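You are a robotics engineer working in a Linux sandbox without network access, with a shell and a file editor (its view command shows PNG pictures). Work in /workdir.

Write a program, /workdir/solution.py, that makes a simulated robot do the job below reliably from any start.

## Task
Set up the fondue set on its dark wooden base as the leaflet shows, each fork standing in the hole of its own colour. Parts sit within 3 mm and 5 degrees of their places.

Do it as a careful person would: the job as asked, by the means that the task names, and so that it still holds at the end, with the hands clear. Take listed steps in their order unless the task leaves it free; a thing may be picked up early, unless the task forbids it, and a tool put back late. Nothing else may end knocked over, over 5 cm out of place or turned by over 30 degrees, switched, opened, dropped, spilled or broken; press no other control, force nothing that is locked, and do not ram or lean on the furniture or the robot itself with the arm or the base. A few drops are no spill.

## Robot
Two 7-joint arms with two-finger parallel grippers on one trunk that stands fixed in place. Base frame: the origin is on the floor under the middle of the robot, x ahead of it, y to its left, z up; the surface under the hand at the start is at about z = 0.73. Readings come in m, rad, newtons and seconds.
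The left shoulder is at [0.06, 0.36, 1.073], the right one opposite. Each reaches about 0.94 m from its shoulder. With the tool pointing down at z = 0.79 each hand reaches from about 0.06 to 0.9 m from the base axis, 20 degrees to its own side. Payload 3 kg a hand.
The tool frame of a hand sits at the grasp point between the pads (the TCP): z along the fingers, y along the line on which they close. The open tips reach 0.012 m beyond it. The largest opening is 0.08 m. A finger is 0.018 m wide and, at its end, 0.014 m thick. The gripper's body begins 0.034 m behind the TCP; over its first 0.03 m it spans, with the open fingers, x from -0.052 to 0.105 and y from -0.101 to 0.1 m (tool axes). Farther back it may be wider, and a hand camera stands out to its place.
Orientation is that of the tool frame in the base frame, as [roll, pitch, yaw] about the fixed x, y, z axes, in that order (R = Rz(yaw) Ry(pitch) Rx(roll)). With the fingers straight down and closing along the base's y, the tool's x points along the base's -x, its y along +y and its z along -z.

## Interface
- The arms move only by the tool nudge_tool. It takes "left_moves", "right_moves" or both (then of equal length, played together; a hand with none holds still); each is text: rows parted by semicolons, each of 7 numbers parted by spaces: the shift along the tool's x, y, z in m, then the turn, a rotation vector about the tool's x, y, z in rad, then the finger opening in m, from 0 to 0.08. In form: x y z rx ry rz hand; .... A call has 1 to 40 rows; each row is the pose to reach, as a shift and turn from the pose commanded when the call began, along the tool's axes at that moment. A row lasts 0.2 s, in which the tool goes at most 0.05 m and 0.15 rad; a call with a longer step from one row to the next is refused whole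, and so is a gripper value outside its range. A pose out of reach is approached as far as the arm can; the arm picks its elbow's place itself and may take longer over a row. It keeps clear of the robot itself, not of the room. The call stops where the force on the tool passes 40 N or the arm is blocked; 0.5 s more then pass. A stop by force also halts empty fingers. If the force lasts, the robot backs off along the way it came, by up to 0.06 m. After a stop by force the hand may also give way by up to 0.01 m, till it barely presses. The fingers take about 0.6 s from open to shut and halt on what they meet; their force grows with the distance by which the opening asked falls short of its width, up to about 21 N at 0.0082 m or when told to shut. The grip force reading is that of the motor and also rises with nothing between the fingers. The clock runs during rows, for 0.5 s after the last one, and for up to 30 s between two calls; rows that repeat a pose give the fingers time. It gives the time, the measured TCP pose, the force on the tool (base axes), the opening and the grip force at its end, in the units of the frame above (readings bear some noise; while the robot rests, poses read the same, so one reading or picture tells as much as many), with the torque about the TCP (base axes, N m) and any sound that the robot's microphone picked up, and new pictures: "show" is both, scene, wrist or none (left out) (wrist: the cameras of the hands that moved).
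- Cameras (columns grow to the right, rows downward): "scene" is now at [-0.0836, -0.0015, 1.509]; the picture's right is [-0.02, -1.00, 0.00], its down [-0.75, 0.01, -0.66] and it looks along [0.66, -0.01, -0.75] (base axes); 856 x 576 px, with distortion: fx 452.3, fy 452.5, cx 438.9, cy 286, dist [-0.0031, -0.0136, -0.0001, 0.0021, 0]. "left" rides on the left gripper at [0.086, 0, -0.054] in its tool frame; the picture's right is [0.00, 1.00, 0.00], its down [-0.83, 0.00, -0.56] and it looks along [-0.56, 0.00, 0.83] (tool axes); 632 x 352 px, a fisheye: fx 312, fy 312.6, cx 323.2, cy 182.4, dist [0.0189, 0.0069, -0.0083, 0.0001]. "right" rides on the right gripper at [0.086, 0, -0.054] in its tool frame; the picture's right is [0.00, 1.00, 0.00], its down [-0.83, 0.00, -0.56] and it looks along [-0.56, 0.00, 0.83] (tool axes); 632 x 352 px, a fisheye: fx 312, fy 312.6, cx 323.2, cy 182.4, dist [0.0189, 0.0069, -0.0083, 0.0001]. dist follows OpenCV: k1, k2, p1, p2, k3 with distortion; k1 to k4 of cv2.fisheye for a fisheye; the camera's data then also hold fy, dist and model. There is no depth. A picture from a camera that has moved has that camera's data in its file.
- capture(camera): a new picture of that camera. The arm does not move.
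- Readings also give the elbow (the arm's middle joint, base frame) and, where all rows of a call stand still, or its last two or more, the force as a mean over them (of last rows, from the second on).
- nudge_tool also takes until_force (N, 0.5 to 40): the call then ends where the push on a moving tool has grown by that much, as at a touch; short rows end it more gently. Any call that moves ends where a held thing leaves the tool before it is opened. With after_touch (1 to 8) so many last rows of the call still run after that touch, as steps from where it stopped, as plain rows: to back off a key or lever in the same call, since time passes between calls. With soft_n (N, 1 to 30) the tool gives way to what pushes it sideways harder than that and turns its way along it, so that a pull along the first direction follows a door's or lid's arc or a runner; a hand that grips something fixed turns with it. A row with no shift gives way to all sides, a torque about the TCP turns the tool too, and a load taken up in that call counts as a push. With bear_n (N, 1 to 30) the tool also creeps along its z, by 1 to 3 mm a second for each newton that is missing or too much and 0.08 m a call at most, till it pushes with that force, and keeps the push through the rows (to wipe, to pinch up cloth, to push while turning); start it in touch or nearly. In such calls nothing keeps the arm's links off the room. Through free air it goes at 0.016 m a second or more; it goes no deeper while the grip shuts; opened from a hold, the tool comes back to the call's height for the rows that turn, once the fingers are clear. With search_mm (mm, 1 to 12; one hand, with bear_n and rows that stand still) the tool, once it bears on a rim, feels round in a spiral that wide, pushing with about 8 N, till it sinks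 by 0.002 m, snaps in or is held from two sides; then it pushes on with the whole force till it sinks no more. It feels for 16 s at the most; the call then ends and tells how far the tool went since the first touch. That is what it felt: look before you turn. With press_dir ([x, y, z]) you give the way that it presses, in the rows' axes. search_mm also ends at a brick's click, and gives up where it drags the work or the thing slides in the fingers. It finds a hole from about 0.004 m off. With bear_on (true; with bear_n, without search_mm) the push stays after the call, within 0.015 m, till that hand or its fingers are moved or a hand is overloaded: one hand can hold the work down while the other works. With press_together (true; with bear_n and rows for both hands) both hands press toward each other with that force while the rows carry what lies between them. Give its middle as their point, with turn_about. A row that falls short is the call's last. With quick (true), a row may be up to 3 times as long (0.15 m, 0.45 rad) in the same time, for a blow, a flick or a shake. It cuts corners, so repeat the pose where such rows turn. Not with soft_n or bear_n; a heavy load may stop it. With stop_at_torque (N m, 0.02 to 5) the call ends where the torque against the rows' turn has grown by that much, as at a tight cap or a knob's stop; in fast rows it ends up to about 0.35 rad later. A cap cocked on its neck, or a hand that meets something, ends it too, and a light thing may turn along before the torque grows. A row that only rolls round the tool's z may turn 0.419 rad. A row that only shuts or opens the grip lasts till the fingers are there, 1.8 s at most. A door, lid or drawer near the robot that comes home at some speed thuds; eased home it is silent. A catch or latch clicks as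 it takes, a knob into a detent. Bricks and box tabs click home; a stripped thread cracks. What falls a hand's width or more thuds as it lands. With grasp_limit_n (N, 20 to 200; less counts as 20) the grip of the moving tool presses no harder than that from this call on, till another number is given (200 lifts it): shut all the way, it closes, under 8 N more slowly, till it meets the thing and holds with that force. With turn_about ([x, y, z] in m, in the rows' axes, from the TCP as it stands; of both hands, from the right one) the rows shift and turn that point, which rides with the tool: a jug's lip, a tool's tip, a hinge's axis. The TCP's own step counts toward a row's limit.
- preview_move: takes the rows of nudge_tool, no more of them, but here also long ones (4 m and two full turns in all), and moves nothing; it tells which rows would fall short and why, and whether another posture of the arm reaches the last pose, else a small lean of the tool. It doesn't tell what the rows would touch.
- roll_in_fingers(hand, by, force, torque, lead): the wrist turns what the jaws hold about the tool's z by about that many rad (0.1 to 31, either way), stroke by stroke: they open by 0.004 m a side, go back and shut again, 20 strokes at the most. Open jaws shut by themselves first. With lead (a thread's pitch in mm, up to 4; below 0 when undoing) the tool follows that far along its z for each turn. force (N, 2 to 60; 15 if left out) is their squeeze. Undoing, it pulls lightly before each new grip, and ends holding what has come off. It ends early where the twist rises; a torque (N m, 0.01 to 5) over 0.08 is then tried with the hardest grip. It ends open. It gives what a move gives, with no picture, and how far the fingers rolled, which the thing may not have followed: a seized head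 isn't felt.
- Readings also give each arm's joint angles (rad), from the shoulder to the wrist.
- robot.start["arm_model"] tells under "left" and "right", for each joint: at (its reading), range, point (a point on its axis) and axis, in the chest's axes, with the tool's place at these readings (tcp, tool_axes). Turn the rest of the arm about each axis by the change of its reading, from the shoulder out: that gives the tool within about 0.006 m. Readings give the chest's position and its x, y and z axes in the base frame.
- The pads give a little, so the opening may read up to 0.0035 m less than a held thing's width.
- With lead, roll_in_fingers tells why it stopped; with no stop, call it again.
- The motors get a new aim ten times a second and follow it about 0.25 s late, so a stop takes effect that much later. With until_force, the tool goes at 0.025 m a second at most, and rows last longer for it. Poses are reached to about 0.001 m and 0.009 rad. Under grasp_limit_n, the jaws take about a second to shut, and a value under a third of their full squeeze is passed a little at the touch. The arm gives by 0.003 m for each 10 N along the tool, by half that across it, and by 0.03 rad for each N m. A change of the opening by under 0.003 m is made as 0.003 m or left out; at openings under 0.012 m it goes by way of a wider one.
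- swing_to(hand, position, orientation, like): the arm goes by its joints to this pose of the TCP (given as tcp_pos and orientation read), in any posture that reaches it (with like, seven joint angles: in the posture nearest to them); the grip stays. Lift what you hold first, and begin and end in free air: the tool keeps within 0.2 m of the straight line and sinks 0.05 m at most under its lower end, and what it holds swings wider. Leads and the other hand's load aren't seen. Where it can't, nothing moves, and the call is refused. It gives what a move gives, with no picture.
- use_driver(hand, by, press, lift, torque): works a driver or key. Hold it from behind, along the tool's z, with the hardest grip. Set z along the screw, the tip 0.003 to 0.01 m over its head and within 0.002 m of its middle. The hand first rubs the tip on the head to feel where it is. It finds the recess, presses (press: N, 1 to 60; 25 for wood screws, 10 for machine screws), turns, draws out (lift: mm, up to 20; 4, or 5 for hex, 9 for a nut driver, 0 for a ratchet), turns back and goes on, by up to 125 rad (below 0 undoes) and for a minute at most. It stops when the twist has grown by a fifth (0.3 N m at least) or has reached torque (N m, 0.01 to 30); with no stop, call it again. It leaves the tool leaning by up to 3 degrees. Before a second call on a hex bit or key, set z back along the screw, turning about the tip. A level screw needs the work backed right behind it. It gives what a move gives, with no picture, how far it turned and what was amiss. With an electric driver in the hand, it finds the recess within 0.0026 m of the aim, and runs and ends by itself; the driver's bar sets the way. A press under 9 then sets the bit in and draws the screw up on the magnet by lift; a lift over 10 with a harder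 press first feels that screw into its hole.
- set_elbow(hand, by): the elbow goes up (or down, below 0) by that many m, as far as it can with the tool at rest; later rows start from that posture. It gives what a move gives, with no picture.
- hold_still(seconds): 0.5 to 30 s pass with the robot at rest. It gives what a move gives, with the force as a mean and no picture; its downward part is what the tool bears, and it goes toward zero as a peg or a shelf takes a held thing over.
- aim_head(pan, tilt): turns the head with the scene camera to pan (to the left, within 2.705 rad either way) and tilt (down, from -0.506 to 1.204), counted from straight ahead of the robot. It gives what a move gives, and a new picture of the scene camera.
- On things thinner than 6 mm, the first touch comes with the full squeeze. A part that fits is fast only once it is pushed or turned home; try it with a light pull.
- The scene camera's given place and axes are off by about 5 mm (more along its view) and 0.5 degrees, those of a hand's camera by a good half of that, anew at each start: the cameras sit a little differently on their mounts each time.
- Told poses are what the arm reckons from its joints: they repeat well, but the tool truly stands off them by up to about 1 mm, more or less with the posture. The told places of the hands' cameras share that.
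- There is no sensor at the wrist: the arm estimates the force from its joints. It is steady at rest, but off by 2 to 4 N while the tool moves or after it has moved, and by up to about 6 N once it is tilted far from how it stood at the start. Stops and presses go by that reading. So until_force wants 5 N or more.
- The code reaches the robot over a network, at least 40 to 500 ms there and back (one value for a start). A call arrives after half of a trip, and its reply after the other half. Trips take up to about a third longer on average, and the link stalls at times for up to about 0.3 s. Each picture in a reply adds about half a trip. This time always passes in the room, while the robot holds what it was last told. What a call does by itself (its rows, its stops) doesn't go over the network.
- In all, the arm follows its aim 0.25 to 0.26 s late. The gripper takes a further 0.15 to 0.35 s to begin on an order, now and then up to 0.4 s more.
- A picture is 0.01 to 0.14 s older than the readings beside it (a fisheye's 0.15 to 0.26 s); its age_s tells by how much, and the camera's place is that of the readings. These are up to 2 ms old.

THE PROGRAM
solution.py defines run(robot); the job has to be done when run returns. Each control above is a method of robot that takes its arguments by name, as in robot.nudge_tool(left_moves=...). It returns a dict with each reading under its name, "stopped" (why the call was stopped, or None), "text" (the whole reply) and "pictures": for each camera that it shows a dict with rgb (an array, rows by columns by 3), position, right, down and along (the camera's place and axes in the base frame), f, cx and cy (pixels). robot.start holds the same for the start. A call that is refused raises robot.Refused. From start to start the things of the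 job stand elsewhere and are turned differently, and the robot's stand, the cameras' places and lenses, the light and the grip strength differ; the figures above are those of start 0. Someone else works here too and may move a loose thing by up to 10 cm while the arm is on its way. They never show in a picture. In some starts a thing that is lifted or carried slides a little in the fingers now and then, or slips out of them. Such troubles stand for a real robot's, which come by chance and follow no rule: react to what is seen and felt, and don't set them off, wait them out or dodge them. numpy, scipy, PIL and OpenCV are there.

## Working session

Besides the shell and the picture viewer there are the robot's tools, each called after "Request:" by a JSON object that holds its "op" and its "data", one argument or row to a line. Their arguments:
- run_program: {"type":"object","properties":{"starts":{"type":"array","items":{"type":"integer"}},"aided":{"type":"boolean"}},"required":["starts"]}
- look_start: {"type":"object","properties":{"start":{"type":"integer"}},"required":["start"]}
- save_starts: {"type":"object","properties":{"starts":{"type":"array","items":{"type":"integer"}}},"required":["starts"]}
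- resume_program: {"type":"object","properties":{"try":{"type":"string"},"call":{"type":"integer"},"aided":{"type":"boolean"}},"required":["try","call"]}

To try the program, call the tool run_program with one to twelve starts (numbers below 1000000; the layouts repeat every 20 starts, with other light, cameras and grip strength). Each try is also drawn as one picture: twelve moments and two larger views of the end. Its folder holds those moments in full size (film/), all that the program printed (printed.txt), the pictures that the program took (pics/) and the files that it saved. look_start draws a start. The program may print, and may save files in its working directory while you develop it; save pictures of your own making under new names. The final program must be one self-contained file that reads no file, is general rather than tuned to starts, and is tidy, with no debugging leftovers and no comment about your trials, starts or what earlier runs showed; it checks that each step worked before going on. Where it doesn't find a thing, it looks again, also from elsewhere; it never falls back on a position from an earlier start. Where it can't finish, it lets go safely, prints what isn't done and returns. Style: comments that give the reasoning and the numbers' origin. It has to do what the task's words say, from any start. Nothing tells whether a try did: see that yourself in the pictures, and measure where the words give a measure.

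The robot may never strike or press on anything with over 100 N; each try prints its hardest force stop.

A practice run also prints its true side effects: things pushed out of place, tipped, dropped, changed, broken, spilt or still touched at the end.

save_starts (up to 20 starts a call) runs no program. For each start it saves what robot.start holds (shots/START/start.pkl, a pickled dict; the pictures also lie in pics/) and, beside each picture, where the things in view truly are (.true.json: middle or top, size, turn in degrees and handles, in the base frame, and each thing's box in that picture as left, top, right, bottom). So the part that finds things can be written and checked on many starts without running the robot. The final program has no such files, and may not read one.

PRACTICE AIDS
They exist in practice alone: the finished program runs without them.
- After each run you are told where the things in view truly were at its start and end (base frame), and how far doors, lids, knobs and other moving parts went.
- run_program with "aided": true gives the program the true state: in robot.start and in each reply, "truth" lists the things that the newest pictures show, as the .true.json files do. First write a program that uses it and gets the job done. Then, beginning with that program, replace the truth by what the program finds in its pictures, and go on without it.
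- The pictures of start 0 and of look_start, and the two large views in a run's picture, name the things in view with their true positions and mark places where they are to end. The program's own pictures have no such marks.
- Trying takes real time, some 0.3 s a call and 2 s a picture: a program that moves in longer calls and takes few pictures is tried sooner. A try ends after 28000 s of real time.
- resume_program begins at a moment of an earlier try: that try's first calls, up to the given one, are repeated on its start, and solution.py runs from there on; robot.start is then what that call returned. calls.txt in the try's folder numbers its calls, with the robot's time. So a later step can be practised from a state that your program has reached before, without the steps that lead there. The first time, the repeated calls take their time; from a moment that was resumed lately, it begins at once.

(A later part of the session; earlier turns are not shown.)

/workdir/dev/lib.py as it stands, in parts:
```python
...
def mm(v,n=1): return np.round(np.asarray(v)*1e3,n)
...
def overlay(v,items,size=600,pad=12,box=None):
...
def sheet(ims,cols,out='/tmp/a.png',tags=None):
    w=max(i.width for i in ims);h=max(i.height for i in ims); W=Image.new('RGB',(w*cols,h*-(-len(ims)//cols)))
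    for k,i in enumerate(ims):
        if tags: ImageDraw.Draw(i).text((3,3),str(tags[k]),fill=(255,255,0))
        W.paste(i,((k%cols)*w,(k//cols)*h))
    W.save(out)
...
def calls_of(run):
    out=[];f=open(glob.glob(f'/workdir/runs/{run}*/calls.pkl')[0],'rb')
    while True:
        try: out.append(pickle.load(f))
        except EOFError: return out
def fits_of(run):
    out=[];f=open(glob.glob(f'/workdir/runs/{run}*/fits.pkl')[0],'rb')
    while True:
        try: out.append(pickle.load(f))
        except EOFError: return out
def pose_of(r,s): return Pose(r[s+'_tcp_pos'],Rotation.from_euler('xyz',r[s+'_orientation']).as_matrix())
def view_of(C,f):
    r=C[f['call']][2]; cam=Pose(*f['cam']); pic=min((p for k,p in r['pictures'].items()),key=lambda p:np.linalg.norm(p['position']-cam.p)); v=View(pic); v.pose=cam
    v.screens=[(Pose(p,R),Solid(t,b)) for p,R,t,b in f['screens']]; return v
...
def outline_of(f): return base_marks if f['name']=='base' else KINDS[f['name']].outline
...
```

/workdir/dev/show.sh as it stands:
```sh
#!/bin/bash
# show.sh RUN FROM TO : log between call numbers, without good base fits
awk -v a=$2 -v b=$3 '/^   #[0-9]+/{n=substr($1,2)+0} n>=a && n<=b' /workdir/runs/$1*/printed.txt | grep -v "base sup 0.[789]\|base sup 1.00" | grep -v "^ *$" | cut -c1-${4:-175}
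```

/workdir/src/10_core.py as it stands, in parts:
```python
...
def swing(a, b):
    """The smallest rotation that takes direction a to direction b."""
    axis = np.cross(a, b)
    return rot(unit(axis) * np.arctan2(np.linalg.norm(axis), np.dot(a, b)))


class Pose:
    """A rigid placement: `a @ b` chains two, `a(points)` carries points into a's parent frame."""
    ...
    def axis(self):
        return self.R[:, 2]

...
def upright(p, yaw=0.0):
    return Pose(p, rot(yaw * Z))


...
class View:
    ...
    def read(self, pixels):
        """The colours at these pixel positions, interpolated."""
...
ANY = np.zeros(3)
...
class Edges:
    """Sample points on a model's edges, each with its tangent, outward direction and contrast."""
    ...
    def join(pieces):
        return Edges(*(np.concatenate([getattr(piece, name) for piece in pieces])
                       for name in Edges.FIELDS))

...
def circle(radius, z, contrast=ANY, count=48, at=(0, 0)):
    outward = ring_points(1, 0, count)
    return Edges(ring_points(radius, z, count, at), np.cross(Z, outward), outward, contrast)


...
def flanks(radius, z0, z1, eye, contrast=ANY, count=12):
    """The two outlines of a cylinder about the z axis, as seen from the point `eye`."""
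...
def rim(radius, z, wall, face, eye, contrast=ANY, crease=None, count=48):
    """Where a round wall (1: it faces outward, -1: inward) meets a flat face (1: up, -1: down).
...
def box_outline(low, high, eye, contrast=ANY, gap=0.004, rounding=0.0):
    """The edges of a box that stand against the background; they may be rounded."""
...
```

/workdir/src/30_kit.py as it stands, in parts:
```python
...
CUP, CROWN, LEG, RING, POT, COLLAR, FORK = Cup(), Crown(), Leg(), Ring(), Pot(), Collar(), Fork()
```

```bash
cd /workdir && dev/show.sh 011_start3 122 140 190 | head -70; echo ......; dev/show.sh 011_start3 166 190 230 | head -70;
```

```text
   #122 t317 R rows 3 {} -> p [ 705.8 -120.   951.7] F [ 1.5 -2.4 -2.8] w 3.2  
INSERT collar
   #123 t319 R rows 5 {'show': 'wrist'} -> p [ 712.6 -128.   948.5] F [ 0.  -2.7 -4.4] w 3.2  
LINE_UP collar
      fit[115] collar sup 0.69 view 0.76 p [ 675.9 -148.   925.8] d [0.8 0.4 0.1] tilt 0.2 yaw -67.3 | vs truth [-1.   0.  -0.2] tilt 0.0 yaw 21.0
   #124 t320 R rows 5 {'show': 'wrist'} -> p [ 711.7 -128.1  943.1] F [ 0.4 -1.3 -2.3] w 3.2  
      fit[117] collar sup 0.74 view 0.77 p [ 675.3 -147.9  920.2] d [1.  0.7 0.4] tilt 0.1 yaw -67.4 | vs truth [-0.7  0.2  0.2] tilt 0.0 yaw 21.0
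   #125 t322 R rows 4 {'show': 'wrist'} -> p [ 712.  -128.9  937. ] F [ 0.9 -2.2 -2.9] w 3.2  
      fit[119] collar sup 0.72 view 0.77 p [ 675.4 -148.8  914.3] d [0.9 0.6 0.2] tilt 0.1 yaw -67.4 | vs truth [-0.6  0.2  0.3] tilt 0.0 yaw 21.0
   #126 t325 R rows 9 {'until_force': 6} -> p [ 712.3 -129.2  929.6] F [ 0.3 -1.9 -2.5] w 3.2 TOUCH 
   #127 t326 R rows 1 {} -> p [ 712.2 -129.2  930. ] F [ 0.4 -1.6 -4.1] w 3.2  
LET_GO collar
   #128 t327 R rows 3 {} -> p [ 712.3 -129.2  930.2] F [ 0.3 -1.6 -1.4] w 26.3  
   #129 t330 R rows 9 {'show': 'wrist'} -> p [ 711.8 -129.4 1000.5] F [ 1.4 -2.2 -1.1] w 26.3  
      fit[122] collar sup 0.85 view 0.86 p [ 674.9 -147.7  906.8] d [-0.4  0.9  2.5] tilt 2.9 yaw -67.5 | vs truth [-1.1  0.7 -0.2] tilt 3.0 yaw 20.0
   => collar off [0.3 0.5 2.5] tilt 2.9 yaw -157.5 seated False
CARRY collar
APPROACH collar
   plan collar right score 0.92 lean 0 target [  0.   0. 164.]
   #130 t331 R rows 4 {'show': 'wrist'} -> p [ 709.3 -124.9 1001.2] F [ 1.   0.4 -2.1] w 26.3  
      fit[123] collar sup 0.82 view 0.86 p [ 675.2 -148.   907.1] d [ 0.3 -0.3  0.3] tilt 2.9 yaw -67.5 | vs truth [-0.9  0.4  0.1] tilt 3.0 yaw 20.0
   plan collar right score 0.92 lean 0 target [  0.   0. 164.]
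PICK collar
   #131 t336 R rows 18 {'until_force': 8} -> p [ 708.3 -123.9  930.7] F [ 1.  -3.  -0.7] w 26.3  
   #132 t338 R rows 3 {} -> p [ 708.3 -123.8  930.4] F [ 1.1 -3.1 -0.2] w 1.8  
LET_GO collar
   #133 t339 R rows 3 {} -> p [ 708.3 -123.8  930.9] F [ 1.3 -3.  -0.5] w 25.9  
   #134 t341 R rows 9 {'show': 'wrist'} -> p [ 707.9 -123.7 1000.6] F [ 1.2 -1.5 -3.2] w 25.9  
collar: the fingers closed on 1.8 mm, not on the collar
CARRY collar
APPROACH collar
   plan collar right score 0.92 lean 0 target [  0.   0. 164.]
   #135 t343 R rows 3 {'show': 'wrist'} -> p [ 707.9 -124.9 1001.8] F [ 0.8 -1.3 -2.7] w 25.9  
      fit[124] collar sup 0.83 view 0.88 p [ 676.6 -149.   903.3] d [ 1.4 -1.  -3.9] tilt 0.3 yaw -67.5 | vs truth [-0.4  0.9  0.3] tilt 0.0 yaw 22.0
   plan collar right score 0.94 lean 15 target [  0.   0. 164.]
   #136 t345 R rows 6 {'show': 'wrist'} -> p [ 641.6 -169.7  998. ] F [ 1.2 -1.8 -1.8] w 25.9  
      fit[125] collar sup 0.81 view 0.80 p [ 676.6 -148.8  903.4] d [0.  0.2 0.1] tilt 0.5 yaw -67.5 | vs truth [-0.4  1.1  0.4] tilt 0.0 yaw 22.0
   plan collar right score 0.89 lean 15 target [  0.   0. 164.]
PICK collar
   #137 t350 R rows 18 {'until_force': 8} -> p [ 641.4 -170.6  927.6] F [ 1.  -2.  -2.5] w 25.9  
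   #138 t351 R rows 3 {} -> p [ 641.4 -170.6  927.6] F [ 0.8 -2.2 -2.4] w 3.6  
   #139 t352 R rows 3 {} -> p [ 641.  -170.9  949.2] F [ 2.4 -2.4 -3.5] w 3.6  
INSERT collar
   #140 t357 R rows 21 {} -> p [ 710.6 -143.9  962.3] F [ 1.  -1.7 -1.1] w 3.6  
......
   #166 t429 R rows 4 {'show': 'wrist'} -> p [ 675.8 -277.   969. ] F [ 1.6 -2.7 -1.1] w 7.9  
      fit[148] fork sup 0.77 view 1.00 p [ 675.4 -276.6  792.5] d [-1.6 -0.6  0.4] tilt 0.0 yaw 89.6 | vs truth [-1.6  0.3  0.5] tilt 0.0 yaw 90.0
   #167 t431 R rows 4 {'show': 'wrist'} -> p [ 676.1 -276.4  964. ] F [ 1.4 -1.7  0.3] w 7.9  
      fit[150] fork sup 0.75 view 1.00 p [ 675.8 -276.2  787.2] d [-1.3 -0.8  0.3] tilt 0.2 yaw 89.6 | vs truth [-1.5 -0.1  0.2] tilt 0.0 yaw 90.0
   #168 t437 R rows 28 {'until_force': 6} -> p [ 676.6 -276.9  925.9] F [ 0.4 -0.6  3.5] w 7.9  
   #169 t438 R rows 1 {} -> p [ 676.6 -276.9  925.9] F [ 0.6 -0.8  2.3] w 7.9  
LET_GO fork
   #170 t439 R rows 3 {} -> p [ 676.4 -276.9  924.6] F [ 2.  -2.   0.2] w 22.0  
   #171 t442 R rows 9 {'show': 'wrist'} -> p [ 676.  -276.9  994.7] F [ 0.1 -1.  -1.9] w 22.0  
      fit[153] fork sup 0.88 view 0.76 p [ 676.  -276.5  748.7] d [ 0.  -0.   0.1] tilt 0.3 yaw 89.9 | vs truth [-0.6  0.8 -0.3] tilt 0.0 yaw 90.0
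   => fork off [ 0.2 -0.4  0.1] tilt 0.3 yaw 0.1 seated True
FIT_IN fork
CARRY fork
APPROACH fork
   plan fork right score 1.00 lean 8 target [-127.   50.   10.]
   #172 t448 R rows 24 {'show': 'wrist'} -> p [522.9 242.9 985.8] F [ 1.1 -1.9 -2.1] w 22.0  
      fit[154] fork sup 0.82 view 0.77 p [524.7 245.4 738.3] d [0.3 1.  0. ] tilt 0.1 yaw 90.0 | vs truth [-0.5  0.5 -0.7] tilt 0.0 yaw 90.0
   plan fork right score 1.00 lean 8 target [-127.   50.   10.]
PICK fork
   #173 t452 R rows 19 {'until_force': 8} -> p [525.5 244.6 916.2] F [ 1.7 -1.4 -0.5] w 22.0  
   #174 t454 R rows 3 {} -> p [525.5 244.7 916.3] F [ 1.7 -0.5 -1.2] w 7.9  
   #175 t456 R rows 7 {} -> p [524.9 245.1 966.4] F [ 1.1 -2.6 -0.5] w 7.2  
INSERT fork
   #176 t462 R rows 29 {'show': 'wrist'} -> p [ 629.4 -277.4  977.9] F [ 0.9 -2.   2.1] w 7.6  
LINE_UP fork
      fit[155] fork sup 0.43 view 0.96 p [ 630.  -274.8  799.4] d [ 1.7  1.1 -0.6] tilt 1.2 yaw 90.0 | vs truth [10.2 -2.6 15.4] tilt 8.0 yaw 87.0
      fit[156] fork sup 0.54 view 0.96 p [ 660.1 -277.3  797.7] d [31.9 -1.4 -2.3] tilt 12.0 yaw 90.0 | vs truth [22.1 -3.5 11.6] tilt 8.0 yaw 87.0
      fit[157] base sup 0.60 view 0.43 p [ 676.  -149.8  738.8] d [-0.3 -0.3  0.3] tilt 0.0 yaw 89.9 
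   #177 t467 R rows 17 {'show': 'wrist'} -> p [ 632.6 -277.8  974.2] F [ 1.1 -1.7 -1.5] w 7.2  
      fit[158] fork sup 0.44 view 0.96 p [ 595.5 -274.9  800.6] d [0.5 0.3 0.5] tilt 11.7 yaw 89.9 | vs truth [ 4.2  0.  16.6] tilt 12.0 yaw 92.0
      fit[159] fork sup 0.47 view 0.96 p [ 593.4 -274.9  801.3] d [-1.5  0.2  1.2] tilt 12.7 yaw 89.9 | vs truth [ 3.7  0.  17. ] tilt 12.0 yaw 92.0
      fit[160] base sup 0.57 view 0.37 p [ 675.8 -149.8  739.1] d [-0.2 -0.1  0.2] tilt 0.0 yaw 89.9 
   #178 t471 R rows 18 {'show': 'wrist'} -> p [ 626.  -277.8  965.7] F [-0.9 -2.2 -2.1] w 7.2  
      fit[161] fork sup 0.39 view 0.96 p [ 642.3 -276.9  789.6] d [15.5  1.   1.9] tilt 5.2 yaw 89.7 | vs truth [22.4  1.1 17.2] tilt 9.0 yaw 90.0
      fit[162] fork sup 0.51 view 0.95 p [ 594.5 -277.9  794.5] d [-32.2   0.    6.8] tilt 9.8 yaw 89.8 | vs truth [ 0.   1.  21.1] tilt 9.0 yaw 90.0
   #179 t475 R rows 15 {'show': 'wrist'} -> p [ 627.6 -278.1  961.8] F [ 1.  -1.1 -2.9] w 7.2  
      fit[164] fork sup 0.43 view 0.96 p [ 652.4 -275.9  786.6] d [-6.1  0.5  0. ] tilt 8.4 yaw 90.1 | vs truth [26.2  1.4 17.5] tilt 11.0 yaw 90.0
      fit[165] fork sup 0.47 view 0.96 p [ 665.1 -276.2  785.6] d [ 6.6  0.2 -0.9] tilt 13.3 yaw 90.0 | vs truth [30.8  1.3 15. ] tilt 11.0 yaw 90.0
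   #180 t480 R rows 19 {'show': 'wrist'} -> p [ 629.5 -277.4  968.4] F [ 0.6 -1.6 -2.2] w 7.2  
      fit[167] fork sup 0.41 view 0.96 p [ 615.1 -275.5  788.6] d [-4.8  1.1 -1.6] tilt 3.1 yaw 89.7 | vs truth [28.4  1.9  7.4] tilt 24.0 yaw 90.0
      fit[168] fork sup 0.49 view 0.96 p [ 616.1 -275.8  785.5] d [-3.8  0.8 -4.6] tilt 1.8 yaw 89.8 | vs truth [27.2  1.8  4.5] tilt 24.0 yaw 90.0
   #181 t487 R rows 31 {'until_force': 6} -> p [ 633.4 -278.1  929.7] F [-0.8 -2.  -0.8] w 7.2  
   #182 t488 R rows 1 {} -> p [ 633.4 -278.   930.6] F [-0.4 -1.4  0.6] w 7.2  
LET_GO fork
   #183 t489 R rows 3 {} -> p [ 633.4 -278.   930.7] F [-0.7 -1.4  0.8] w 22.3  
   #184 t492 R rows 9 {'show': 'wrist'} -> p [ 633.4 -278.  1000.7] F [ 2.2 -1.5 -3.2] w 22.3  
      fit[171] fork sup 0.41 view 0.76 p [ 625.7 -273.5  748.9] d [0.2 3.1 0. ] tilt 0.8 yaw 89.9 | vs truth [ 5.   3.1 25.9] tilt 36.0 yaw 92.0
CARRY fork
APPROACH fork
SEEK fork
fork: the fork was not found
CARRY fork
APPROACH fork
SEEK fork
fork: the fork was not found
CARRY fork
APPROACH fork
SEEK fork
fork: the fork was not found
CARRY fork
APPROACH fork
SEEK fork
fork: the fork was not found
Not done: the fork is not in its place
   #185 t496 R rows 17 {} -> p [ 421.4 -620.8 1119.5] F [ 1.7 -0.7 -1.3] w 22.3  
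TROUBLES ['#132 the fingers closed on 1.8 mm, not on the collar', '#184 the fork was not found', '#184 the fork was not found', '#184 the fork was not found', '#184 the fork was not found', '#184 the fork is not in its place']
END calls 185 real 583 s cpu 44 s
```

```bash
cd /workdir && python - <<'E'
exec(open('/workdir/dev/lib.py').read())
C=calls_of('011_start8');F=fits_of('011_start8')
ims=[]
for i in (107,111):
    f=F[i]; v=view_of(C,f); ims.append(overlay(v,[(outline_of(f),Pose(*f['pose']))],size=1580,box=[0,0,632,352]))
sheet(ims,1)
E
```

```text
(no output)
```

View /tmp/a.png

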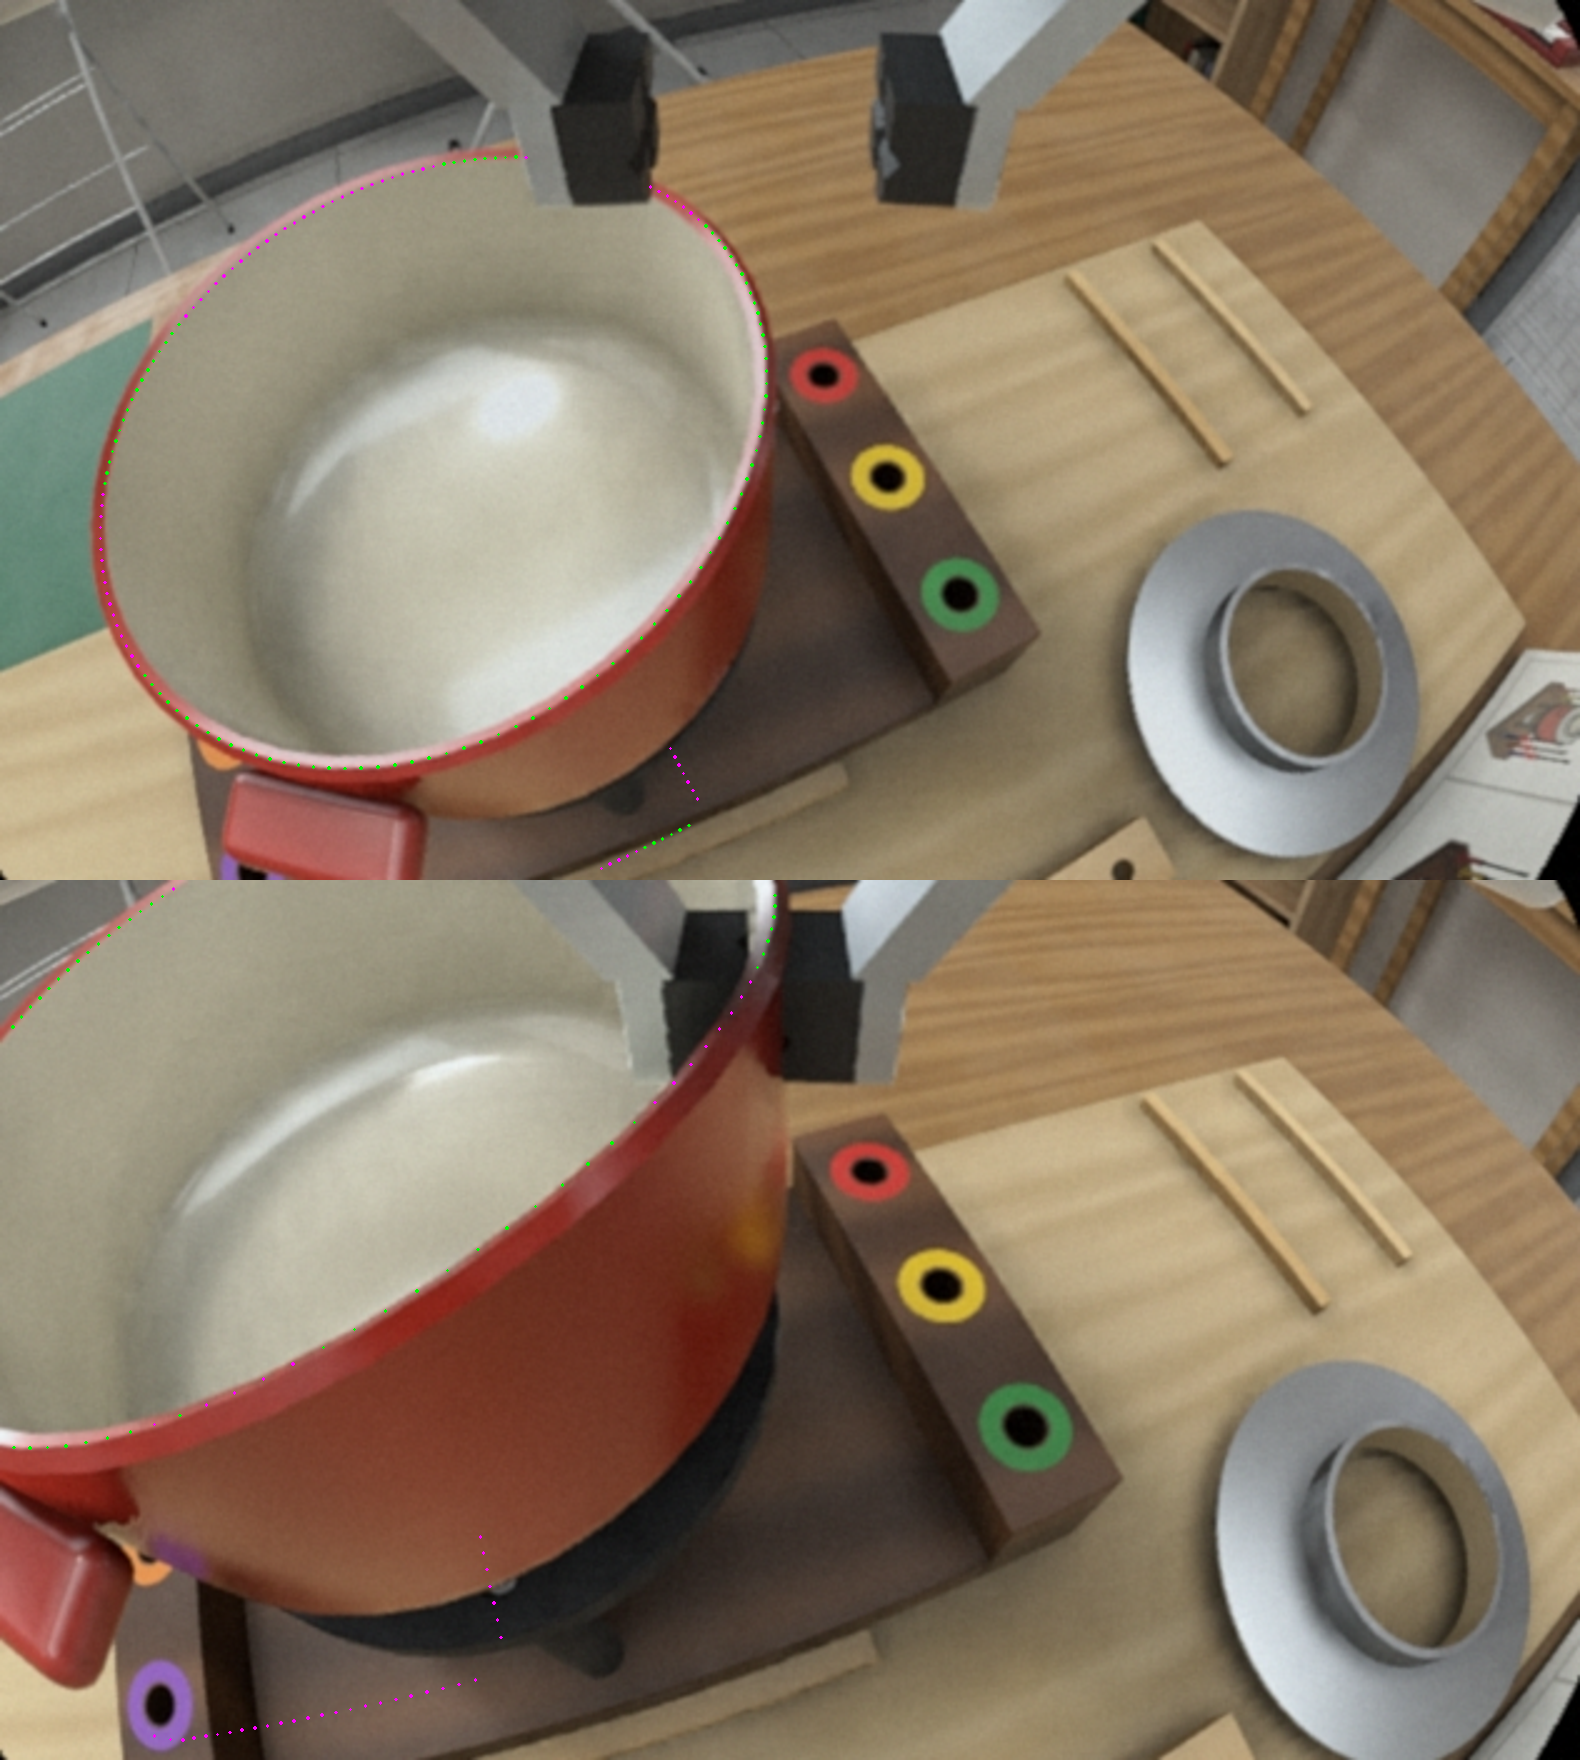

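```bash
cd /workdir && cat > dev/potdata.py <<'E'
exec(open('/workdir/dev/lib.py').read())
def obs_of(runs,name,kind):
    """(run, call, view, true thing, fitted pose, guess) for each distinct picture in which `name` was fitted"""
    out=[]
    for run in runs:
        C=calls_of(run);F=fits_of(run);seen={}
        for i,f in enumerate(F):
            if f['name']!=kind.name: continue
            T=[t for t in C[f['call']][2].get('truth') or [] if t['name']==name]
            if not T: continue
            c=Pose(*f['pose'])(kind.height/2*Z); t=min(T,key=lambda t:np.linalg.norm(c-t['centre']))
            if np.linalg.norm(c-t['centre'])>.03: continue
            if f['call'] in seen: seen[f['call']]['pose']=Pose(*f['pose']); continue
            side=min(('left','right'),key=lambda s:np.linalg.norm(pose_of(C[f['call']][2],s).p-f['cam'][0])); r=C[f['call']][2]
            seen[f['call']]=o=dict(run=run,call=f['call'],i=i,v=view_of(C,f),t=t,pose=Pose(*f['pose']),f=f,tool=pose_of(r,side),w=r[side+'_gripper_width'],side=side); out.append(o)
    return out
RUNS=['009_start0','010_start0','010_start8','011_start1','011_start2','011_start3','011_start8']
E
python - <<'E'
exec(open('/workdir/dev/potdata.py').read())
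O=obs_of(RUNS,'cheese pot',POT); print(len(O)); print(O[0]['t'])
for k,o in enumerate(O): print(k,o['run'],o['call'],o['side'],'w%.0f'%(o['w']*1e3),mm(o['pose'](POT.height/2*Z)-o['t']['centre']),o['t']['tilt'],o['t']['yaw'],'%.1f'%np.degrees(o['pose'].yaw),'lean %.0f'%np.degrees(np.arccos(-o['tool'].axis[2])))
E
```

```text
164
{'name': 'cheese pot', 'centre': [0.647, 0.211, 0.779], 'size': [0.15, 0.184, 0.079], 'yaw': -169.0, 'tilt': 0, 'foot_top_z': [0.739, 0.818]}
0 009_start0 91 left w30 [0.4 1.2 0.1] 0 -169.0 10.8 lean 1
1 009_start0 95 left w5 [ 2.1 -0.9  0.7] 3 93.0 -87.4 lean 1
2 009_start0 96 left w5 [ 2.2 -0.5  0.8] 0 90.0 -90.1 lean 4
3 009_start0 97 left w5 [ 2.3 -0.3  1. ] 0 90.0 -90.0 lean 4
4 009_start0 98 left w5 [ 2.1 -0.9  0.8] 0 91.0 -89.5 lean 4
5 009_start0 99 left w5 [ 1.6 -0.6  1.3] 0 90.0 -90.0 lean 4
6 009_start0 104 left w30 [ 1.1 -0.3  0. ] 0 90.0 -89.9 lean 4
7 009_start0 105 left w30 [ 1.1 -0.  -0.2] 0 90.0 -89.9 lean 0
8 009_start0 109 left w5 [1.9 0.2 0.9] 3 93.0 -86.7 lean 1
9 009_start0 110 left w5 [ 1.8 -0.4  0.4] 0 90.0 -89.8 lean 3
10 009_start0 111 left w5 [1.9 0.5 0.8] 1 90.0 -89.9 lean 3
11 009_start0 112 left w5 [1.7 0.3 0.9] 1 90.0 -89.9 lean 3
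12 009_start0 113 left w5 [2.3 0.  1. ] 1 90.0 -89.9 lean 3
13 009_start0 118 left w30 [ 1.6  0.1 -0.3] 0 90.0 -90.0 lean 4
14 009_start0 119 left w30 [ 1.9  0.5 -0.5] 0 90.0 -89.9 lean 0
15 009_start0 123 left w5 [1.7 0.5 0.5] 3 93.0 -86.8 lean 0
16 009_start0 124 left w5 [2.2 0.2 0.9] 1 90.0 -89.7 lean 3
17 009_start0 125 left w5 [2.1 1.  0.9] 1 90.0 -88.9 lean 3
18 009_start0 126 left w5 [1.6 0.5 1. ] 0 89.0 -90.7 lean 4
19 009_start0 127 left w5 [2.  0.5 1. ] 1 89.0 -90.2 lean 3
20 009_start0 132 left w30 [ 1.6 -0.3 -0.2] 0 90.0 -89.9 lean 3
21 009_start0 133 left w30 [ 1.2 -0.4 -0.3] 0 90.0 -90.0 lean 0
22 009_start0 137 left w4 [2.2 0.  0.8] 2 93.0 -86.4 lean 1
23 009_start0 138 left w4 [2.  0.3 0.4] 1 90.0 -89.8 lean 3
24 009_start0 139 left w5 [1.7 0.3 1.4] 1 90.0 -89.8 lean 3
25 009_start0 140 left w5 [ 2.3 -0.5  0.6] 1 90.0 -90.2 lean 3
26 009_start0 141 left w5 [2.3 0.1 1. ] 0 90.0 -89.7 lean 4
27 009_start0 146 left w30 [ 1.6 -0.2  0.1] 0 90.0 -89.7 lean 3
28 009_start0 147 left w30 [ 2.4 -0.3  0.2] 0 90.0 -89.7 lean 0
29 009_start0 151 left w5 [2.2 1.3 1.1] 2 93.0 -86.1 lean 1
30 009_start0 152 left w5 [1.4 0.  0.7] 1 89.0 -90.9 lean 3
31 009_start0 153 left w5 [1.6 0.  1.1] 0 90.0 -89.9 lean 3
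32 009_start0 154 left w5 [ 1.5 -0.1  1. ] 0 90.0 -89.8 lean 3
33 009_start0 159 left w30 [ 1.4 -0.9 -0.1] 0 90.0 -90.0 lean 3
34 010_start0 87 left w30 [0.6 1.1 0.2] 0 -169.0 10.9 lean 2
35 010_start0 91 left w5 [ 1.8 -1.   1.3] 3 93.0 -87.1 lean 1
36 010_start0 92 left w5 [ 1.8 -0.8  1. ] 0 90.0 -90.0 lean 4
37 010_start0 93 left w5 [ 1.5 -0.8  0.6] 1 90.0 -90.0 lean 4
38 010_start0 97 left w30 [ 1.3 -0.6 -0.2] 0 90.0 -89.7 lean 4
39 011_start1 92 left w30 [-0.9 -1.2 -0.4] 0 134.0 148.7 lean 21
40 011_start1 95 right w30 [ 0.5  0.4 -1. ] 0 134.0 131.1 lean 15
41 011_start1 96 right w30 [ 0.   0.9 -1. ] 0 134.0 133.5 lean 23
42 011_start1 100 right w4 [-1.4  0.4  1.1] 2 87.0 87.9 lean 23
43 011_start1 101 right w4 [-2.1 -3.7  3. ] 1 88.0 90.2 lean 22
44 011_start1 102 right w4 [-2.   0.2  2.2] 2 88.0 91.2 lean 24
45 011_start1 103 right w4 [-2.  -0.2  0.7] 0 87.0 88.0 lean 21
46 011_start1 104 right w4 [-5.4 -6.9  2.2] 1 89.0 85.1 lean 22
47 011_start1 106 right w4 [-4.4 -7.3  1.9] 1 94.0 89.6 lean 22
48 011_start1 107 right w4 [-4.4 -7.2  1.4] 1 94.0 90.2 lean 22
49 011_start1 108 right w4 [-4.6 -7.4  1.5] 1 94.0 90.1 lean 22
50 011_start1 110 right w4 [-4.  -6.   1.3] 1 94.0 90.5 lean 22
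51 011_start1 111 right w4 [-4.1 -6.8  1.5] 1 93.0 89.8 lean 22
52 011_start1 112 right w4 [-4.1 -6.3  1.5] 1 93.0 89.7 lean 22
53 011_start1 117 right w4 [0.8 0.  1. ] 2 130.0 133.1 lean 22
54 011_start1 118 right w4 [0.5 0.  1.1] 0 130.0 133.7 lean 20
55 011_start1 119 right w4 [1.1 0.3 1.1] 0 130.0 133.8 lean 20
56 011_start1 124 right w30 [ 0.3  0.7 -1. ] 0 130.0 129.5 lean 23
57 011_start1 128 right w4 [ 0.2 -3.   0.4] 1 93.0 90.1 lean 23
58 011_start1 129 right w4 [-0.8 -4.7  0.7] 1 93.0 91.3 lean 23
59 011_start1 130 right w4 [-0.2 -2.9  1.1] 0 92.0 88.4 lean 23
60 011_start1 131 right w4 [-0.4 -4.5  3. ] 1 93.0 90.1 lean 23
61 011_start1 132 right w4 [ 1.8 -2.4  0.4] 1 133.0 129.7 lean 22
62 011_start1 133 right w4 [ 1.9 -2.6  0.7] 1 133.0 129.7 lean 23
63 011_start1 134 right w4 [ 1.1 -3.1  0.1] 1 133.0 129.7 lean 23
64 011_start1 139 right w30 [ 0.6  0.9 -1. ] 0 133.0 132.5 lean 23
65 011_start1 143 right w6 [2.3 1.6 0.5] 5 88.0 89.3 lean 23
66 011_start1 144 right w6 [ 0.4 -0.2  0.4] 1 89.0 88.3 lean 23
67 011_start1 145 right w6 [-0.2 -0.9  0.5] 0 91.0 90.2 lean 23
68 011_start1 146 right w6 [ 2.1  1.8 -0.1] 0 91.0 91.9 lean 23
69 011_start1 147 right w6 [ 0.3 -0.3  1. ] 1 89.0 88.3 lean 23
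70 011_start1 151 right w30 [ 0.  -1.5 -0.5] 0 90.0 89.4 lean 23
71 011_start2 91 right w30 [-3.7 -0.9  2.2] 0 102.0 -12.3 lean 9
72 011_start2 93 right w30 [ 0.5  0.1 -0.7] 0 102.0 55.7 lean 8
73 011_start2 97 left w30 [-0.9 -0.5 -0.9] 0 102.0 74.1 lean 15
74 011_start2 99 right w30 [-3.5 -1.2  2.7] 0 102.0 -11.4 lean 7
75 011_start2 100 right w30 [-2.7 -1.4  0.1] 0 102.0 11.1 lean 2
76 011_start2 104 right w4 [-1.1  0.5 -0.1] 2 -177.0 90.1 lean 7
77 011_start2 105 right w4 [-0.1  0.7 -0.8] 1 -176.0 90.6 lean 9
78 011_start2 106 right w4 [-0.6  0.4 -0.8] 1 -177.0 90.0 lean 9
79 011_start2 107 right w4 [-1.   0.7  0. ] 1 -177.0 90.1 lean 9
80 011_start2 108 right w4 [-0.5  0.6 -0.4] 1 -177.0 90.1 lean 9
81 011_start2 112 right w30 [-0.3 -0.5 -1.1] 0 -177.0 2.8 lean 9
82 011_start2 113 right w30 [-3.6 -1.9  2.8] 0 -177.0 47.6 lean 0
83 011_start2 117 right w4 [ 0.4 -2.2  1.7] 2 -132.0 90.5 lean 1
84 011_start2 118 right w4 [ 0.5 -2.5  1.2] 1 -132.0 90.7 lean 2
85 011_start2 119 right w4 [ 0.3 -2.8  1. ] 1 -133.0 89.6 lean 2
86 011_start2 120 right w4 [-0.  -2.6  1. ] 1 -133.0 89.6 lean 2
87 011_start2 124 right w30 [-2.1 -1.2  0.7] 0 -132.0 40.5 lean 2
88 011_start2 125 right w30 [-2.1 -0.9  0.4] 0 -132.0 27.0 lean 1
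89 011_start2 126 right w30 [-3.8 -2.2  2.2] 0 -132.0 22.5 lean 1
90 011_start2 130 right w4 [0.1 0.9 4.2] 2 -64.0 89.1 lean 1
91 011_start2 131 right w4 [-0.3  0.3  0.3] 2 -63.0 90.4 lean 3
92 011_start2 132 right w4 [-0.9  1.7  6.7] 0 -63.0 90.1 lean 2
93 011_start2 133 right w4 [-0.3  0.2  1. ] 3 -63.0 89.9 lean 4
94 011_start2 134 right w4 [-0.5  0.3  0.3] 1 -63.0 89.9 lean 2
95 011_start2 138 right w30 [-0.5 -0.6 -1.2] 0 -63.0 85.5 lean 2
96 011_start2 139 right w30 [-0.5 -0.5 -0.9] 0 -63.0 135.6 lean 1
97 011_start2 143 right w5 [-3.   0.5  1.4] 1 -111.0 89.2 lean 1
98 011_start2 144 right w5 [-2.4  0.4  1.2] 3 -111.0 89.5 lean 2
99 011_start2 145 right w5 [-2.8  0.5  0.9] 3 -111.0 89.5 lean 2
100 011_start2 146 right w5 [-2.2  0.7  1.5] 3 -111.0 89.4 lean 2
101 011_start2 148 right w5 [-2.1  0.1  0.9] 3 -111.0 89.2 lean 2
102 011_start2 149 right w5 [-1.9  0.3  1.4] 3 -111.0 89.7 lean 1
103 011_start2 150 right w5 [-1.6  0.1  1.1] 3 -111.0 89.7 lean 1
104 011_start2 152 right w5 [-1.   0.1  1.4] 3 -111.0 89.5 lean 1
105 011_start2 153 right w5 [-1.7  0.3  1.1] 2 -110.0 90.0 lean 1
106 011_start2 154 right w5 [-1.3 -0.2  1.5] 2 -110.0 90.0 lean 1
107 011_start2 155 right w5 [-1.   0.2  1.2] 2 -110.0 90.0 lean 1
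108 011_start2 159 right w30 [-2.6 -1.1  0.1] 0 -110.0 27.0 lean 1
109 011_start2 160 right w30 [-3.8 -2.6  2.4] 0 -110.0 71.3 lean 1
110 011_start2 164 right w4 [ 0.3 -2.2  1.9] 2 -86.0 91.2 lean 1
111 011_start2 165 right w4 [-0.  -2.5  1. ] 1 -88.0 90.1 lean 2
112 011_start2 166 right w4 [ 0.4 -2.3  1.6] 1 -87.0 90.2 lean 2
113 011_start2 170 right w30 [-2.4 -1.8  0.9] 0 -88.0 91.9 lean 2
114 011_start3 83 left w30 [ 0.7 -1.1 -0.3] 0 -174.0 7.3 lean 1
115 011_start3 87 left w4 [ 1.9  0.5 -0.3] 1 -93.0 87.0 lean 1
116 011_start3 88 left w4 [2.1 0.9 0.3] 0 -90.0 90.3 lean 1
117 011_start3 89 left w4 [1.7 0.9 0.1] 0 -90.0 90.4 lean 1
118 011_start3 90 left w4 [ 2.5  1.2 -0.1] 0 -90.0 90.3 lean 1
119 011_start3 94 left w30 [ 1.4 -0.2 -0.5] 0 -90.0 89.6 lean 1
120 011_start3 96 right w44 [-5.  -1.7  2.7] 0 -90.0 45.0 lean 0
121 011_start8 97 left w30 [ 0.  -1.2  0.6] 0 -171.0 44.9 lean 15
122 011_start8 98 left w30 [ 0.2 -0.8  0.5] 0 -171.0 -9.1 lean 22
123 011_start8 99 left w30 [-0.7 -1.1 -0.2] 0 -171.0 36.8 lean 15
124 011_start8 103 left w4 [-0.3 -1.1  1.9] 1 -117.0 90.1 lean 22
125 011_start8 104 left w4 [ 0.3 -1.4  1.7] 1 -117.0 90.0 lean 23
126 011_start8 105 left w4 [ 0.3 -1.8  2. ] 1 -117.0 90.1 lean 23
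127 011_start8 109 left w30 [ 0.8 -0.5  0.2] 0 -117.0 49.3 lean 24
128 011_start8 112 right w30 [-3.4 -2.3  2.6] 0 -117.0 93.9 lean 0
129 011_start8 116 right w4 [-3.7 -1.4  2.6] 1 -124.0 88.2 lean 1
130 011_start8 117 right w4 [-2.7 -2.1  3.1] 1 -123.0 88.0 lean 2
131 011_start8 118 right w4 [-3.3 -3.2  2.3] 2 -121.0 90.8 lean 3
132 011_start8 119 right w4 [-2.8 -2.8  2.8] 1 -122.0 89.5 lean 3
133 011_start8 120 right w4 [-3.2 -3.1  2.6] 1 -122.0 89.5 lean 3
134 011_start8 122 right w4 [-3.5 -2.5  3.1] 0 -122.0 90.1 lean 2
135 011_start8 123 right w4 [-3.5 -3.   2.4] 1 -123.0 89.1 lean 2
136 011_start8 124 right w4 [-2.7 -2.4  2.7] 1 -123.0 89.1 lean 2
137 011_start8 126 right w4 [-2.7 -2.5  2.6] 1 -123.0 89.1 lean 1
138 011_start8 127 right w4 [-2.8 -2.7  3.3] 1 -123.0 88.5 lean 2
139 011_start8 128 right w4 [-3.  -2.5  3.4] 1 -122.0 90.0 lean 2
140 011_start8 129 right w4 [-2.9 -2.7  2.5] 1 -122.0 90.1 lean 2
141 011_start8 135 right w30 [-3.7 -2.7  2.7] 0 -121.0 58.1 lean 2
142 011_start8 136 right w30 [-3.7 -2.9  2.9] 0 -121.0 58.0 lean 1
143 011_start8 140 right w4 [-0.2 -2.1  2.5] 2 -87.0 89.3 lean 1
144 011_start8 141 right w4 [ 0.2 -2.2  2.6] 1 -87.0 89.8 lean 2
145 011_start8 142 right w4 [ 0.  -0.8  2.7] 1 -87.0 89.4 lean 2
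146 011_start8 143 right w4 [ 0.1 -3.3  2. ] 1 -87.0 89.7 lean 2
147 011_start8 144 right w4 [ 0.2 -2.6  2.5] 1 -87.0 89.8 lean 2
148 011_start8 148 right w30 [-3.  -2.4  1.4] 0 -87.0 93.5 lean 2
149 011_start8 149 right w30 [-2.6 -1.7  1.4] 0 -87.0 93.4 lean 2
150 011_start8 153 right w4 [-1.2 -1.7  1.1] 1 -94.0 87.0 lean 1
151 011_start8 154 right w4 [-1.1 -1.9  1.1] 1 -91.0 89.2 lean 2
152 011_start8 155 right w4 [-1.  -2.8  1.3] 1 -91.0 89.2 lean 2
153 011_start8 156 right w4 [-1.1 -3.1  1.6] 1 -91.0 89.3 lean 2
154 011_start8 157 right w4 [-1.1 -2.5  1.1] 1 -91.0 89.2 lean 2
155 011_start8 161 right w30 [-2.1 -1.8  1.3] 0 -91.0 80.8 lean 2
156 011_start8 162 right w30 [-1.7 -1.6  1.2] 0 -91.0 40.3 lean 1
157 011_start8 163 right w30 [-1.4 -2.6  1.6] 0 -91.0 62.9 lean 1
158 011_start8 167 right w4 [-2.3 -2.6  2. ] 2 -64.0 89.7 lean 1
159 011_start8 168 right w4 [-2.5 -1.3  2.2] 2 -63.0 90.5 lean 1
160 011_start8 169 right w4 [-1.9 -2.2  1.5] 2 -64.0 89.2 lean 1
161 011_start8 170 right w4 [-3.7 -0.9  2.2] 2 -64.0 89.9 lean 1
162 011_start8 171 right w4 [-2.2 -2.2  1.7] 2 -64.0 89.3 lean 1
163 011_start8 175 right w30 [-3.6 -3.2  2.9] 0 -65.0 71.7 lean 1
```

```bash
cd /workdir && python - <<'E'
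exec(open('/workdir/dev/potdata.py').read())
O=obs_of(RUNS,'cheese pot',POT)
def tp(o):
    R=swing(o['pose'].axis,Z) if o['t']['tilt']==0 else np.eye(3)
    P=upright((0,0,0),np.radians(o['t']['yaw'])); P.p=np.array(o['t']['centre'])-POT.height/2*Z; return P
def outl(eye):
    return Edges.join([circle(.0715,.079,count=90),circle(.075,.079,count=90),rim(.075,.006,1,-1,eye,count=90),flanks(.075,.006,.079,eye)]+[box_outline(*b,eye,ANY,.002,.0032) for b in POT.boxes])
ims=[overlay(O[k]['v'],[(outl,tp(O[k]))],size=790,box=[0,0,632,352]) for k in (2,6,45,53,67,70,116,134)]
sheet(ims,2)
E
```

```text
(no output)
```

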